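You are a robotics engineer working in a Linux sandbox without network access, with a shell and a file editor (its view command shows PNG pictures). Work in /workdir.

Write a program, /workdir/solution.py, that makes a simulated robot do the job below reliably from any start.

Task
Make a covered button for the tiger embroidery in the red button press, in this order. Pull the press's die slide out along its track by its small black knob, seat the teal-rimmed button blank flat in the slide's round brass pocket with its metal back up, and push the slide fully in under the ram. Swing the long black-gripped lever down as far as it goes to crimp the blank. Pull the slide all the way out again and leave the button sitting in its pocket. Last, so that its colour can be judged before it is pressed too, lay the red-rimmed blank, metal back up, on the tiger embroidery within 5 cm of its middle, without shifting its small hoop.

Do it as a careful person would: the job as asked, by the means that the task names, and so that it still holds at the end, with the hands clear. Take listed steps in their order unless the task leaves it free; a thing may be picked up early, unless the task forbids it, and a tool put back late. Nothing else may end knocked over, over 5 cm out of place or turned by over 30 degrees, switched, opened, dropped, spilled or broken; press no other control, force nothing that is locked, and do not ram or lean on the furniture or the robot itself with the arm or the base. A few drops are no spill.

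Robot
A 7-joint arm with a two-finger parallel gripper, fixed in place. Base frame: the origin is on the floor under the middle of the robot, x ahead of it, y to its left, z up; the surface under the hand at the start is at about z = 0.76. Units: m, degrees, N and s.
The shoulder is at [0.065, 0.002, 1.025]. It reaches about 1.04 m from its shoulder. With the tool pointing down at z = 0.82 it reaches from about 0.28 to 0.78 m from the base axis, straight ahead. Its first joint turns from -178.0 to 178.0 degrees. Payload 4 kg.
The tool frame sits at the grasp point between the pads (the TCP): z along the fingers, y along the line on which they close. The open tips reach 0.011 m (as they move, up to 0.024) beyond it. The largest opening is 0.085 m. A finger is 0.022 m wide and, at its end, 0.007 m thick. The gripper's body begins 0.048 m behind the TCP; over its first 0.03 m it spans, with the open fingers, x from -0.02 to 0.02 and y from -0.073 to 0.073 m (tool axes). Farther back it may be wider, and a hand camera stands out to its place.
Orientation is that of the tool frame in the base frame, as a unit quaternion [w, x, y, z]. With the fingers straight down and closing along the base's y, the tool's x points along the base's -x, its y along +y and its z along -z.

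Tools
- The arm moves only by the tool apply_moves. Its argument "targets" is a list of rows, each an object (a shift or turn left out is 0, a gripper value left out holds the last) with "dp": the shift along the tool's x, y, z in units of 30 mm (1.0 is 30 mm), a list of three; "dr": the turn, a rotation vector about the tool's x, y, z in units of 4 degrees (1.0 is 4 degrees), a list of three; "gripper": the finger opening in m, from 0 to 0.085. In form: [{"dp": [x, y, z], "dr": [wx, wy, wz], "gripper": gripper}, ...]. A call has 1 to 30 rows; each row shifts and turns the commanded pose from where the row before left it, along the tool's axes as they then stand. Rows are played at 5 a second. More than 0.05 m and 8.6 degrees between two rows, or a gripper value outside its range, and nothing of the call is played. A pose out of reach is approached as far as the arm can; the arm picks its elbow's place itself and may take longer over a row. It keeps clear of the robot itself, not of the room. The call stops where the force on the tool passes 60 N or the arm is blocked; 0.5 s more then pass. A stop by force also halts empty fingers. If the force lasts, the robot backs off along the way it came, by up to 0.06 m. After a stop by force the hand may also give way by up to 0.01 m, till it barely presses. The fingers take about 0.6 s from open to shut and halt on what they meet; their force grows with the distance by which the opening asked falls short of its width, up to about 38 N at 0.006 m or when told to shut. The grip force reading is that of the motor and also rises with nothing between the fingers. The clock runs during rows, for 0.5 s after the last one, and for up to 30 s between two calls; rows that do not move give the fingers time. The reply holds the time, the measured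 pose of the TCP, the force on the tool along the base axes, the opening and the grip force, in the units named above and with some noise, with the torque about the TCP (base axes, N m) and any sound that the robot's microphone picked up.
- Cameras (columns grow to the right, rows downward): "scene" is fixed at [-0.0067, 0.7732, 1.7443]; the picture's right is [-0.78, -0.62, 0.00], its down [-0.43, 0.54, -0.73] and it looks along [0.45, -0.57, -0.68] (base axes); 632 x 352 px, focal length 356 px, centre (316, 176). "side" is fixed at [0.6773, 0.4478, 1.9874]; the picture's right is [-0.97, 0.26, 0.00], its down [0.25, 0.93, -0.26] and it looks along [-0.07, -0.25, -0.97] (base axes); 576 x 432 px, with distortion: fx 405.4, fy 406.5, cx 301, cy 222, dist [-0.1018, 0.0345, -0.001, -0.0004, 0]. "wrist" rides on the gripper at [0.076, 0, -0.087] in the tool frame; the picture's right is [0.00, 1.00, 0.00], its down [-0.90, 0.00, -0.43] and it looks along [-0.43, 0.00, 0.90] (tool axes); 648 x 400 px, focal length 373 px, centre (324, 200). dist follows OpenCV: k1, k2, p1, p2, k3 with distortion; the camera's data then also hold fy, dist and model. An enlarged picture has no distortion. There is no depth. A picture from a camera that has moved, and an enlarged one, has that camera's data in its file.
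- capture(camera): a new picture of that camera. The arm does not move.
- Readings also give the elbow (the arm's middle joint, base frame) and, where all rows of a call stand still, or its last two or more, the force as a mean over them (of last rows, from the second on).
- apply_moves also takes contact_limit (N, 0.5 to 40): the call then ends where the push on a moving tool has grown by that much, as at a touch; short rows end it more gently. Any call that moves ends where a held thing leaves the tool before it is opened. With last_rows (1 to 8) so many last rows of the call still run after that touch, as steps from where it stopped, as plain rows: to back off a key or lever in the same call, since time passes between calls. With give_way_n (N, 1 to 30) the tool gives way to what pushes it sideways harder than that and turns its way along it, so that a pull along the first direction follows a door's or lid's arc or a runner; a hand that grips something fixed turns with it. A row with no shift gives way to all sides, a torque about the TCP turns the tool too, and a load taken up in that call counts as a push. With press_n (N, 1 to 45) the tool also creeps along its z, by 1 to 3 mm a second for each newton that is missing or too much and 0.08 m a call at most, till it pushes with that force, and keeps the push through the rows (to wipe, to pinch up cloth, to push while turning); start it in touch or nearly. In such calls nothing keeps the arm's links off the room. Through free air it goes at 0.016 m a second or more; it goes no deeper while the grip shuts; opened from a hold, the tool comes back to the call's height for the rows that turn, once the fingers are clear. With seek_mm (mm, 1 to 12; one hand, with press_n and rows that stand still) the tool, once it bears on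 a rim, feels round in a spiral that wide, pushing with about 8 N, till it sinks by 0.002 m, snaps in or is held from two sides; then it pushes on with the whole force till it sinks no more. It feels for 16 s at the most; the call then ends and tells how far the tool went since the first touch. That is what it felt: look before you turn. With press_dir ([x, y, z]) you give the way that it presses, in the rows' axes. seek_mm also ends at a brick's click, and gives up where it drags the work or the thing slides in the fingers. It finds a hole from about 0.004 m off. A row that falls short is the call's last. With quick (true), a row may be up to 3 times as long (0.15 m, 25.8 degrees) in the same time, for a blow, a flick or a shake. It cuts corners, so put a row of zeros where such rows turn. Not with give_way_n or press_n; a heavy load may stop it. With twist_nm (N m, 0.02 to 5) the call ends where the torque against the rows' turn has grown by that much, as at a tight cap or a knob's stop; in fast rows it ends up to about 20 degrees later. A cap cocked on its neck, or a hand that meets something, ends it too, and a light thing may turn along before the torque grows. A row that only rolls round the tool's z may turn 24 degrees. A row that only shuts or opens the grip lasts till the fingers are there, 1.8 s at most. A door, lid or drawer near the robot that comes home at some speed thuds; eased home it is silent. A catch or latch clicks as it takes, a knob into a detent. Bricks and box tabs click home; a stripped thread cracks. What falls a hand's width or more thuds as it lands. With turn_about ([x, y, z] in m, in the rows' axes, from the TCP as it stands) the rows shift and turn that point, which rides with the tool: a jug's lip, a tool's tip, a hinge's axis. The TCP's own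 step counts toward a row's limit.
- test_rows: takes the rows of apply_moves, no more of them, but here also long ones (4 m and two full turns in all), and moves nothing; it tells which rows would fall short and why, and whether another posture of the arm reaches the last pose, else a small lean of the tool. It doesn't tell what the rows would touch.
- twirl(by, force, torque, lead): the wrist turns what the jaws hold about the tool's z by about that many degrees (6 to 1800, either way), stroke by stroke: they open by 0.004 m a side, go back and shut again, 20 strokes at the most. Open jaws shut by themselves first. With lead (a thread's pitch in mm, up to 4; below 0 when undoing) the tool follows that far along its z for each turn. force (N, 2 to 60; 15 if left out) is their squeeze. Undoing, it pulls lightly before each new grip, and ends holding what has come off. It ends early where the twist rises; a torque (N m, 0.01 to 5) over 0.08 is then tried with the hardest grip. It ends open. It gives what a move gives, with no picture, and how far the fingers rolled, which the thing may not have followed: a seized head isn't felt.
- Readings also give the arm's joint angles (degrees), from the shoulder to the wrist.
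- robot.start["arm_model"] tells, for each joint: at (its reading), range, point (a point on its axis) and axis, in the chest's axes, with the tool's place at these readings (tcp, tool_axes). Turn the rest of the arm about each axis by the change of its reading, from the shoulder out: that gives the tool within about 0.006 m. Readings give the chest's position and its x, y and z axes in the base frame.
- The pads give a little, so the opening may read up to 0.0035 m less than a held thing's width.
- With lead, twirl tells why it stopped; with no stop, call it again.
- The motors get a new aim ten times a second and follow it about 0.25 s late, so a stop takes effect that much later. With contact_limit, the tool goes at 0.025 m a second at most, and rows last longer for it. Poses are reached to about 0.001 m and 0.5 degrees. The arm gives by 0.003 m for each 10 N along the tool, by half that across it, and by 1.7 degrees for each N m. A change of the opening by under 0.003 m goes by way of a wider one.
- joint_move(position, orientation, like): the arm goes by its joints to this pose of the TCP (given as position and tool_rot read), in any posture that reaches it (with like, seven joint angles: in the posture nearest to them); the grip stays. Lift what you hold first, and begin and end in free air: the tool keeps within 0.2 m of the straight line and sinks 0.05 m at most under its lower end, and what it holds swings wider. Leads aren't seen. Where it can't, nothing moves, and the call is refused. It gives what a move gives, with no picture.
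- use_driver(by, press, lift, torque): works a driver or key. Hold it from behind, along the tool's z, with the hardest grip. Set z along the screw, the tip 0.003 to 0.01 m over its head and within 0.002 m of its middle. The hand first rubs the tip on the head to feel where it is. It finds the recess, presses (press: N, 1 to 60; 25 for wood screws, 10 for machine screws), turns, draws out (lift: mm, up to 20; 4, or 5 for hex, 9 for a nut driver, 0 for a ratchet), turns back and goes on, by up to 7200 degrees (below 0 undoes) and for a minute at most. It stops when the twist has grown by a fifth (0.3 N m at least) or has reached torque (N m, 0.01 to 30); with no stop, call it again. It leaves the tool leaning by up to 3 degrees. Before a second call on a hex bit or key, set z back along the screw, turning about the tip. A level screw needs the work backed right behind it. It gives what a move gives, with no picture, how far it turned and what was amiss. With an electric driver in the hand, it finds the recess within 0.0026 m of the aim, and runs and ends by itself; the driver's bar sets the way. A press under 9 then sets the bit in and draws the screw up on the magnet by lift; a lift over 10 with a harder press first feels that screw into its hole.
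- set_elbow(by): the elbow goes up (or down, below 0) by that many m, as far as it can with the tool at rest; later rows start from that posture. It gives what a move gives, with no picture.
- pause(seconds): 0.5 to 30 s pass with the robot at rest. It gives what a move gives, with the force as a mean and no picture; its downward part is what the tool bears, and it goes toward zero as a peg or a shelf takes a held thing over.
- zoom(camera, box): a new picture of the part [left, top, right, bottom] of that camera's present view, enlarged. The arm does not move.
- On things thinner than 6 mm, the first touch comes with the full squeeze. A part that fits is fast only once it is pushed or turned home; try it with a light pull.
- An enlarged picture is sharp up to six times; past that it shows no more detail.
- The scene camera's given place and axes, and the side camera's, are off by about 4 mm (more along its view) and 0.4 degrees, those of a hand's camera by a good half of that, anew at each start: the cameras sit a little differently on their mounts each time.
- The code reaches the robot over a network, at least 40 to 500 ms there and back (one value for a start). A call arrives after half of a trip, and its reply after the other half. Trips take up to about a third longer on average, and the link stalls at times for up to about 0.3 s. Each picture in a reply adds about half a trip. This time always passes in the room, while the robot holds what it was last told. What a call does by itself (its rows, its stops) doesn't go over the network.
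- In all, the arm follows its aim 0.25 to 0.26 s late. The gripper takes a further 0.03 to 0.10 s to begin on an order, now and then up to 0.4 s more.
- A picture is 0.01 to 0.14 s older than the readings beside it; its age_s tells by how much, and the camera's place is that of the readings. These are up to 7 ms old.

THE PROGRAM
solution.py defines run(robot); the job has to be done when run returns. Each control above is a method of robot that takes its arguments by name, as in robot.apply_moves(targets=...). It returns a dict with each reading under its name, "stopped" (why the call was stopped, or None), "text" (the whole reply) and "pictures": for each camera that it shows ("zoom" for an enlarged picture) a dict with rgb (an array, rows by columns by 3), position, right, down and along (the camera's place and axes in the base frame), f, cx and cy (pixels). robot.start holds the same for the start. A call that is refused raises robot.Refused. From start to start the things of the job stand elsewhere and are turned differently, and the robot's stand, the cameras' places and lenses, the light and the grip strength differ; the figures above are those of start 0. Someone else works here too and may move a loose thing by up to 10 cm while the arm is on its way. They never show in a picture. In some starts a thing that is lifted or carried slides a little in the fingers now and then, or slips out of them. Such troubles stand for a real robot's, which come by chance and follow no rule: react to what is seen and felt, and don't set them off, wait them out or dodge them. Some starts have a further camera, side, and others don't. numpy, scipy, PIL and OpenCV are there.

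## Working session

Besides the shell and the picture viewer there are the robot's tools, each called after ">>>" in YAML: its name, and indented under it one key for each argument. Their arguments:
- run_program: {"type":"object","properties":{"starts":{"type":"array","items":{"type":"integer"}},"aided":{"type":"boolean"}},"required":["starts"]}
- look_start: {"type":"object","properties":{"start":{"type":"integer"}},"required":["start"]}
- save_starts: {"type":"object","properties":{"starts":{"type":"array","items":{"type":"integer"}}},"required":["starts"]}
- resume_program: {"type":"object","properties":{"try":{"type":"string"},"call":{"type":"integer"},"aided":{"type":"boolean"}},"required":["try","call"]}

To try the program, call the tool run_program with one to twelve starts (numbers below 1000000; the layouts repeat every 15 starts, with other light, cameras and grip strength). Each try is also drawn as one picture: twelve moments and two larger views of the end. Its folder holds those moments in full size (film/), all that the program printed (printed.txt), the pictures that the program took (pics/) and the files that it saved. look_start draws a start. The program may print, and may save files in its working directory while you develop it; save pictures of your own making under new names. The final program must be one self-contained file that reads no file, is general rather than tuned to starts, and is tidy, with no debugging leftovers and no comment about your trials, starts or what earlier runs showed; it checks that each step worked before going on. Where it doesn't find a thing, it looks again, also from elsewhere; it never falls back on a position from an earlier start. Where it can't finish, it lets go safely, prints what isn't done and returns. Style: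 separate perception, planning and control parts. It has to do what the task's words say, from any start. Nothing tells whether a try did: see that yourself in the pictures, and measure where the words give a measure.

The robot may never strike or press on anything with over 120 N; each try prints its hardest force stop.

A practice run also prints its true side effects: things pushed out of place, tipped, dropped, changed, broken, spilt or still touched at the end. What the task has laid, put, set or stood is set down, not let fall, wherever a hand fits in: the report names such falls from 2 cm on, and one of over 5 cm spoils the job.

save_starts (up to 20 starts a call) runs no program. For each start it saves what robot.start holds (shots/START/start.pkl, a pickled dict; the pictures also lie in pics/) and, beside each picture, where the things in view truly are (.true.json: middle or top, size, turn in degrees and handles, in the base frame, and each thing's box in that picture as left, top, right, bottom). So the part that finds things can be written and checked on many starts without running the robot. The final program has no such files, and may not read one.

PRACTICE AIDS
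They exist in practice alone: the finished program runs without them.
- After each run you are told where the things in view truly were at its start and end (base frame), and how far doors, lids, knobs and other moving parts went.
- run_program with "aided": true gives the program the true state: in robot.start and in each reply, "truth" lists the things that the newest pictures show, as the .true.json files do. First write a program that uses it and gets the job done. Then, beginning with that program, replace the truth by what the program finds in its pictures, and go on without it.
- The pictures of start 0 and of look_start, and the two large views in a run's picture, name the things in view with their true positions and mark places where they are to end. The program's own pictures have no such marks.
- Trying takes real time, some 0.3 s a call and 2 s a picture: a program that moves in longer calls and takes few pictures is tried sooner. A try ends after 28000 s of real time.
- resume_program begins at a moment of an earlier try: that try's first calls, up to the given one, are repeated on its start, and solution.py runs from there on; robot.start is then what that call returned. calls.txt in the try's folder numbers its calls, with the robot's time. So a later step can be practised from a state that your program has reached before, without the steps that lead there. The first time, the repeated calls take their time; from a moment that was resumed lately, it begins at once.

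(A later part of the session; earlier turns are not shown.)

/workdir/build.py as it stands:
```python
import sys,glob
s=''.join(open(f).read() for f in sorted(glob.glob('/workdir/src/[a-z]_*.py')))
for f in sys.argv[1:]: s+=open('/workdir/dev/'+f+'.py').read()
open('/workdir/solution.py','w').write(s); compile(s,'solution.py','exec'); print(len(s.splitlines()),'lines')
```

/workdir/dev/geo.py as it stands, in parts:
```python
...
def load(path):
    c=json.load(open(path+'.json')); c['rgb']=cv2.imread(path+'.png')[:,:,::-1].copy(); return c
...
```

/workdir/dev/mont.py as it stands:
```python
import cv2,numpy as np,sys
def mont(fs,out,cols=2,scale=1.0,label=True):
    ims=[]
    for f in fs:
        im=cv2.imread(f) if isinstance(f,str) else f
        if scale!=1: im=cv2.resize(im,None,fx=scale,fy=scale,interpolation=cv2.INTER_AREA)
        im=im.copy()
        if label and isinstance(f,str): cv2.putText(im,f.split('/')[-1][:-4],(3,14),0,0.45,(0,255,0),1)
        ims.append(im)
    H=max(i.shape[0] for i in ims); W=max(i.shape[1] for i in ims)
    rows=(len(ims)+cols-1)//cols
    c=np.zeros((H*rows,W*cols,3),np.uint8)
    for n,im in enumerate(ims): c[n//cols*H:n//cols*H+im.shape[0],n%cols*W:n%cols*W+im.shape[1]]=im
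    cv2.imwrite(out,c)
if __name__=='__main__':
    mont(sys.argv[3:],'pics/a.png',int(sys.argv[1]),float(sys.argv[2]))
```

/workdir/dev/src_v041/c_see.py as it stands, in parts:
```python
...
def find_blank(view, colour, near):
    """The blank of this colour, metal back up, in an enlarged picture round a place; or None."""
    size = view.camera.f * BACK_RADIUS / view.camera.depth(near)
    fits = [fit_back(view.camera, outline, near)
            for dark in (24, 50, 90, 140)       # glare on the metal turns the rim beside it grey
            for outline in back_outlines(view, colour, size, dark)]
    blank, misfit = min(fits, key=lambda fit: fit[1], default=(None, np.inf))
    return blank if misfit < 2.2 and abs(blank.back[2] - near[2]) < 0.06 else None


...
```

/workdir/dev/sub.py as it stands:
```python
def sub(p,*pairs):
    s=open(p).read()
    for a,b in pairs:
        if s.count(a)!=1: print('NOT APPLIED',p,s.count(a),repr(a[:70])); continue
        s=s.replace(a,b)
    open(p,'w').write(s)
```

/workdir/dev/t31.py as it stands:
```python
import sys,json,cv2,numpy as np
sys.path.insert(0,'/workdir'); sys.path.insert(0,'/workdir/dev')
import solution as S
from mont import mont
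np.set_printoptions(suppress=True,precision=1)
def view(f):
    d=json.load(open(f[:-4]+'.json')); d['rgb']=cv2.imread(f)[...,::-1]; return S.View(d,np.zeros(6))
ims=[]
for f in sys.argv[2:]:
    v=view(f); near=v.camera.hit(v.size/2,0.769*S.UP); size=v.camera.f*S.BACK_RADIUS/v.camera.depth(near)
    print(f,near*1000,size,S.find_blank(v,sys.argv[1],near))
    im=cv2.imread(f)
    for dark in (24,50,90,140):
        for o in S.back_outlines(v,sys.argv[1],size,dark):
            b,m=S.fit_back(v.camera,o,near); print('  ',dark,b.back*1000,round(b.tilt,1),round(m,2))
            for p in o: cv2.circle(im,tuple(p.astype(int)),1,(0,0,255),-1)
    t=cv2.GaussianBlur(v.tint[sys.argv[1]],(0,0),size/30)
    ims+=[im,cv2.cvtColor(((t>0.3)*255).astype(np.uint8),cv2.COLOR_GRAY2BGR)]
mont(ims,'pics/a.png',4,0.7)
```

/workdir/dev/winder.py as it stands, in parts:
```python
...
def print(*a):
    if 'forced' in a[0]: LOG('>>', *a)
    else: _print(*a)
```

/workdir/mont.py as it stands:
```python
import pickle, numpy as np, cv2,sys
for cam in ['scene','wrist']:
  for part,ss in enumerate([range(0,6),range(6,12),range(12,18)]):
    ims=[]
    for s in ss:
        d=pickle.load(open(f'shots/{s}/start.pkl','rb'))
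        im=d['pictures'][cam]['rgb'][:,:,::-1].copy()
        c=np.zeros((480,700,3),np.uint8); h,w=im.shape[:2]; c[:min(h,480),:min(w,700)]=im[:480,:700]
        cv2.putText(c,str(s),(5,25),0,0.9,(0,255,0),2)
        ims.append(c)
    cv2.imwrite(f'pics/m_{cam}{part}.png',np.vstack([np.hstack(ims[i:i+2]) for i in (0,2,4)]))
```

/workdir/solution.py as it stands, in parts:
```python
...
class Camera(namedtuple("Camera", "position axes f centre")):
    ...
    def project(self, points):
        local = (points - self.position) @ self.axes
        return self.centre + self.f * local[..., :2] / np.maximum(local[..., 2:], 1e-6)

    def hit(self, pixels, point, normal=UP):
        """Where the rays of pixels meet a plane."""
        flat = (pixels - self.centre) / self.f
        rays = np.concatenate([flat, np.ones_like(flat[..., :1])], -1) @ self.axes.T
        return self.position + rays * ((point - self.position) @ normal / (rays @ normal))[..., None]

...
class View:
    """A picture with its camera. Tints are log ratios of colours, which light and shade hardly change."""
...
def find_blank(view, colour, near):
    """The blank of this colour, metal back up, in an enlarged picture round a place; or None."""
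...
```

View /workdir/pics/a.png

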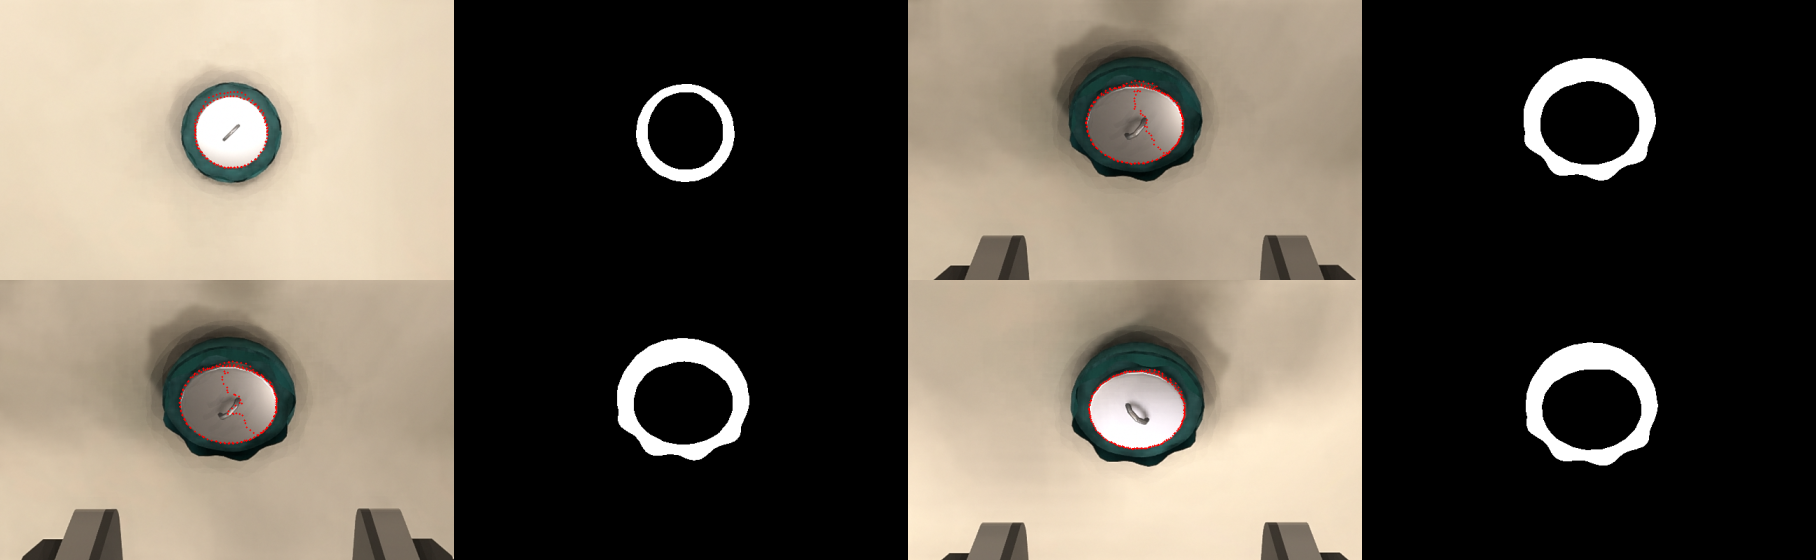

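```bash
cd /workdir; PYTHONPATH=dev python3 - <<'E'
from sub import sub
sub('src/c_see.py',
('''    blank, misfit = min(fits, key=lambda fit: fit[1], default=(None, np.inf))
    return blank if misfit < 2.2 and abs(blank.back[2] - near[2]) < 0.06 else None
''','''    fits = [(blank, misfit) for blank, misfit in fits if misfit < 2.2 and abs(blank.back[2] - near[2]) < 0.06]
    return min(fits, key=lambda fit: fit[1])[0] if fits else None
'''))
E
python3 build.py; python3 dev/t31.py teal runs/042_start214/pics/0{42,52}_zoom.png | grep runs;  ls runs/042_start3018/pics/*.png | xargs -n1 basename | sed 's/.png//' | tr '\n' ' '; python3 dev/mont.py 6 0.45 $(ls runs/042_start3018/pics/*.png | tail -30 | head -24)
```

```text
1449 lines
runs/042_start214/pics/042_zoom.png [313.3 -11.2 769. ] 68.59359495250601 Blank(back=array([ 0.3, -0. ,  0.8]), normal=array([ 0., -0.,  1.]))
runs/042_start214/pics/052_zoom.png [313.9 -11.3 769. ] 68.64178495949429 Blank(back=array([ 0.3, -0. ,  0.8]), normal=array([0., 0., 1.]))
000_scene 000_side 000_wrist 003_wrist 004_zoom 005_zoom 008_wrist 012_wrist 015_wrist 017_wrist 020_wrist 035_wrist 039_wrist 040_zoom 044_zoom 051_zoom 061_wrist 062_zoom 063_zoom 065_wrist 066_zoom 068_zoom 090_wrist 091_zoom 095_zoom 104_zoom 109_wrist 110_zoom 112_zoom 114_zoom 119_zoom 134_wrist 178_wrist 179_zoom 184_wrist 185_zoom 188_zoom 196_zoom 203_wrist 205_zoom 206_zoom 208_wrist 209_zoom 210_zoom 228_wrist 229_zoom 232_zoom 237_zoom 240_wrist 243_zoom 245_zoom 247_zoom 251_zoom 253_wrist 
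```

View /workdir/pics/a.png

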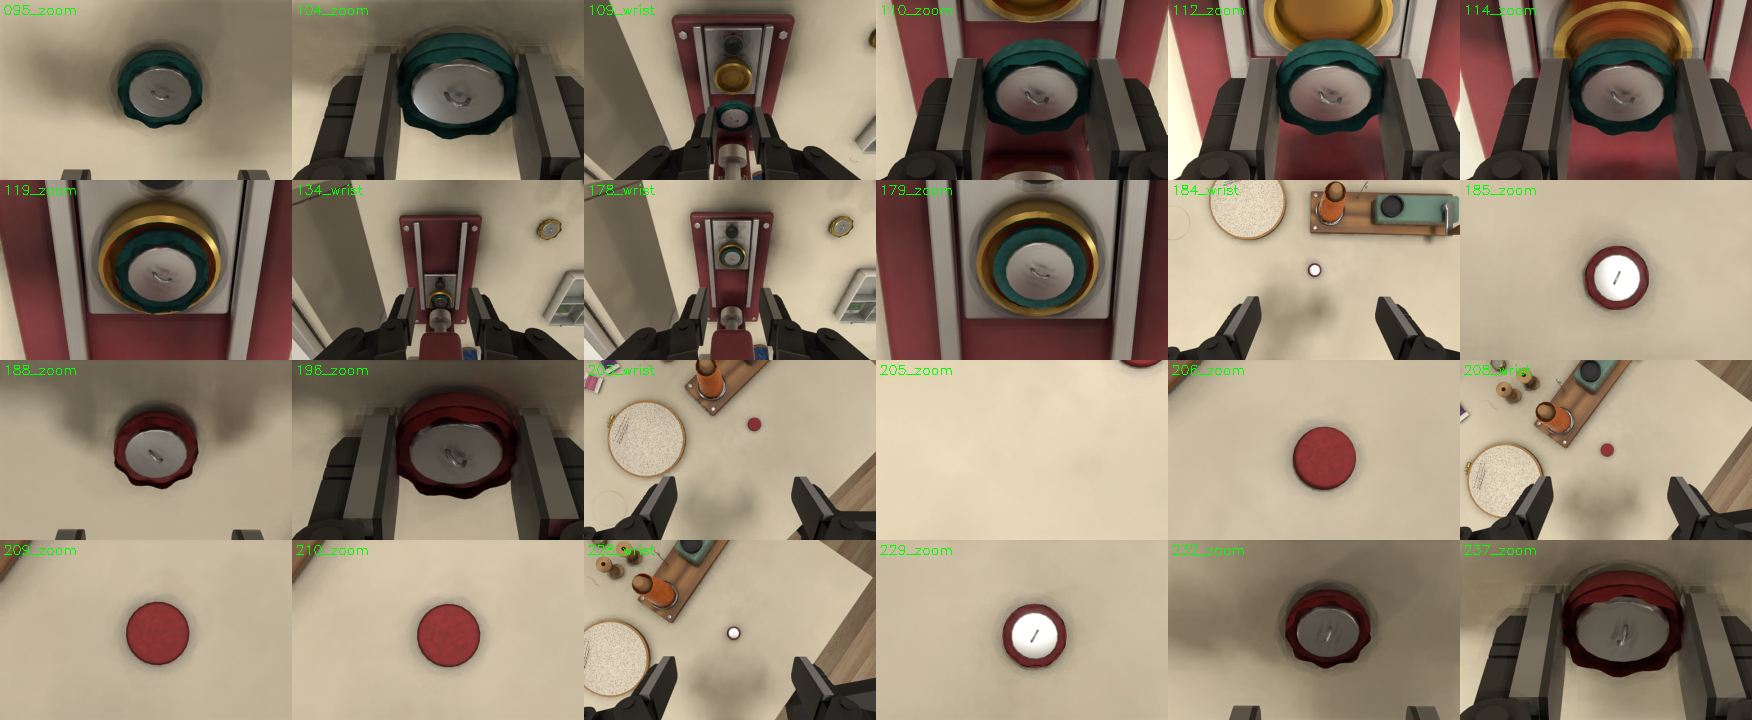

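```bash
cd /workdir; cat > dev/t32.py <<'E'
import sys,json,cv2,glob,numpy as np
sys.path.insert(0,'/workdir'); sys.path.insert(0,'/workdir/dev')
import solution as S, v041 as O
from mont import mont
from multiprocessing import Pool
def view(f):
    d=json.load(open(f[:-4]+'.json')); d['rgb']=cv2.imread(f)[...,::-1]; return S.View(d,np.zeros(6))
def job(f):
    cv2.setNumThreads(1)
    v=view(f); out=[]
    nears=[v.camera.hit(v.size/2,0.775*S.UP)]
    ray=nears[0]-v.camera.position; nears.append(v.camera.position+0.125*ray/np.linalg.norm(ray))
    for near in nears:
        for c in ('teal','red'):
            n=S.find_blank(v,c,near)
            if n is not None:
                o=O.find_blank(v,c,near)
                out.append((f,c,o is None,n))
    return out
if __name__=='__main__':
    fs=sorted(f for r in ('035','036','037','040','041','042') for f in glob.glob('runs/%s_*/pics/*_zoom.png'%r))
    R=[x for r in Pool(8).map(job,fs) for x in r]
    new=[x for x in R if x[2]]
    print(len(fs),len(R),len(new))
    ims=[]
    for f,c,_,b in new:
        print(f,c,round(b.tilt)); im=cv2.imread(f); v=view(f); cv2.circle(im,tuple(v.camera.project(b.back).astype(int)),6,(0,255,0),-1); ims.append(im)
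    if ims: mont(ims[:18],'pics/a.png',6,0.4)
E
nproc; OMP_NUM_THREADS=1 OPENBLAS_NUM_THREADS=1 timeout 560 python3 dev/t32.py
```

```text
2
961 1203 12
runs/037_start7506/pics/171_zoom.png red 2
runs/037_start810010/pics/167_zoom.png red 1
runs/037_start810010/pics/185_zoom.png red 3
runs/037_start810014/pics/182_zoom.png red 4
runs/040_start124/pics/152_zoom.png teal 2
runs/040_start124/pics/153_zoom.png teal 3
runs/040_start127/pics/058_zoom.png teal 1
runs/041_start205/pics/149_zoom.png red 1
runs/041_start209/pics/167_zoom.png red 2
runs/042_start214/pics/042_zoom.png teal 1
runs/042_start214/pics/052_zoom.png teal 1
runs/042_start51022/pics/163_zoom.png red 0
```

View /workdir/pics/a.png

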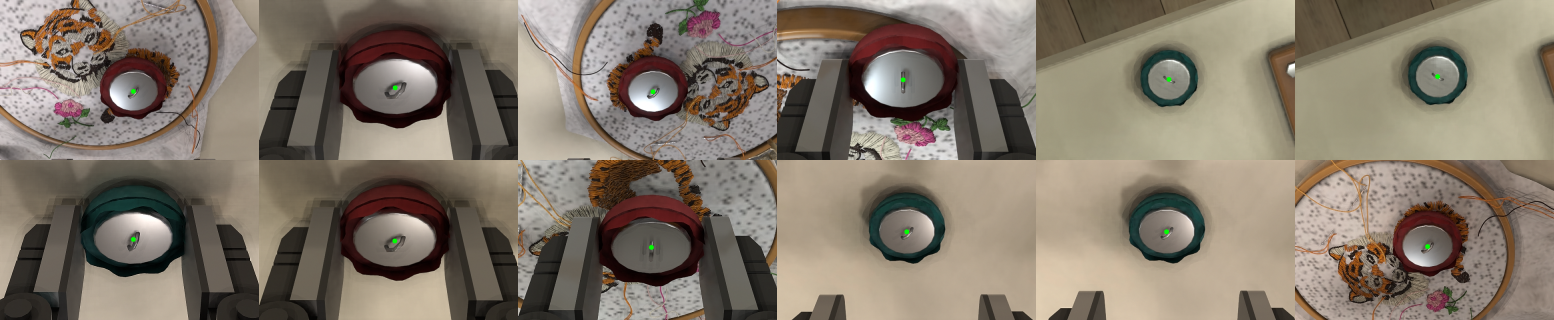

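```bash
cd /workdir; cat > dev/t33.py <<'E'
import sys,json,cv2,glob,numpy as np
sys.path.insert(0,'/workdir'); sys.path.insert(0,'/workdir/dev')
import solution as S
from mont import mont
from multiprocessing import Pool
def view(f):
    d=json.load(open(f[:-4]+'.json')); d['rgb']=cv2.imread(f)[...,::-1]; return S.View(d,np.zeros(6))
def job(f):
    cv2.setNumThreads(1)
    v=view(f)
    nears=[v.camera.hit(v.size/2,0.775*S.UP)]
    ray=nears[0]-v.camera.position; nears.append(v.camera.position+0.125*ray/np.linalg.norm(ray))
    return any(S.find_blank(v,c,near) for near in nears for c in ('teal','red'))
if __name__=='__main__':
    fs=sorted(f for r in ('035','036','037','041','042') for f in glob.glob('runs/%s_*/pics/*_zoom.png'%r))
    miss=[f for f,r in zip(fs,Pool(2).map(job,fs)) if not r]
    print(len(fs),len(miss)); ims=[]
    for i,f in enumerate(miss):
        im=cv2.imread(f); cv2.putText(im,f.split('/')[1][9:]+' '+f.split('/')[-1][:3],(5,50),0,1.8,(0,255,0),4); ims.append(im)
    mont(ims[:90],'pics/a.png',10,0.27)
E
OMP_NUM_THREADS=1 OPENBLAS_NUM_THREADS=1 timeout 560 python3 dev/t33.py
```

```text
785 108
```

View /workdir/pics/a.png

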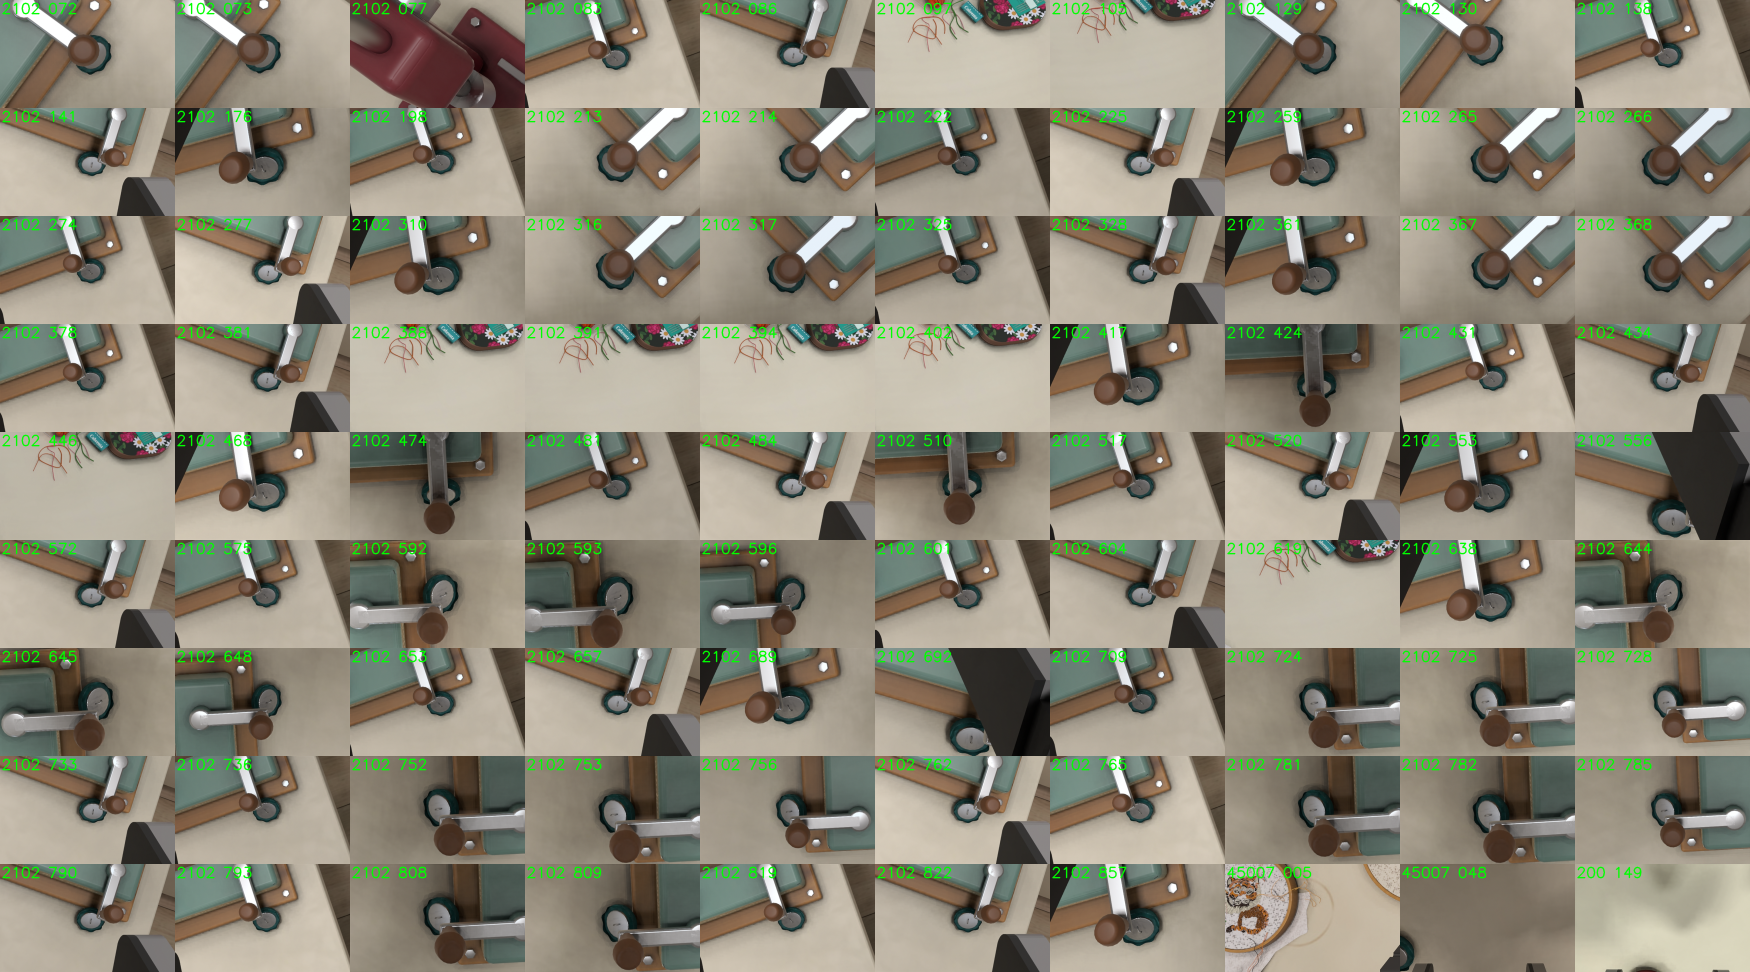

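```bash
cd /workdir; python3 build.py; awk 'length>120' solution.py; grep -nE "truth|open\(|LOG|pickle|start [0-9]" solution.py; cp solution.py dev/v043.py; cp -r src dev/src_v043; md5sum solution.py
```

```text
1449 lines
9ee1e14247f101724da7b12b679a3f13  solution.py
```

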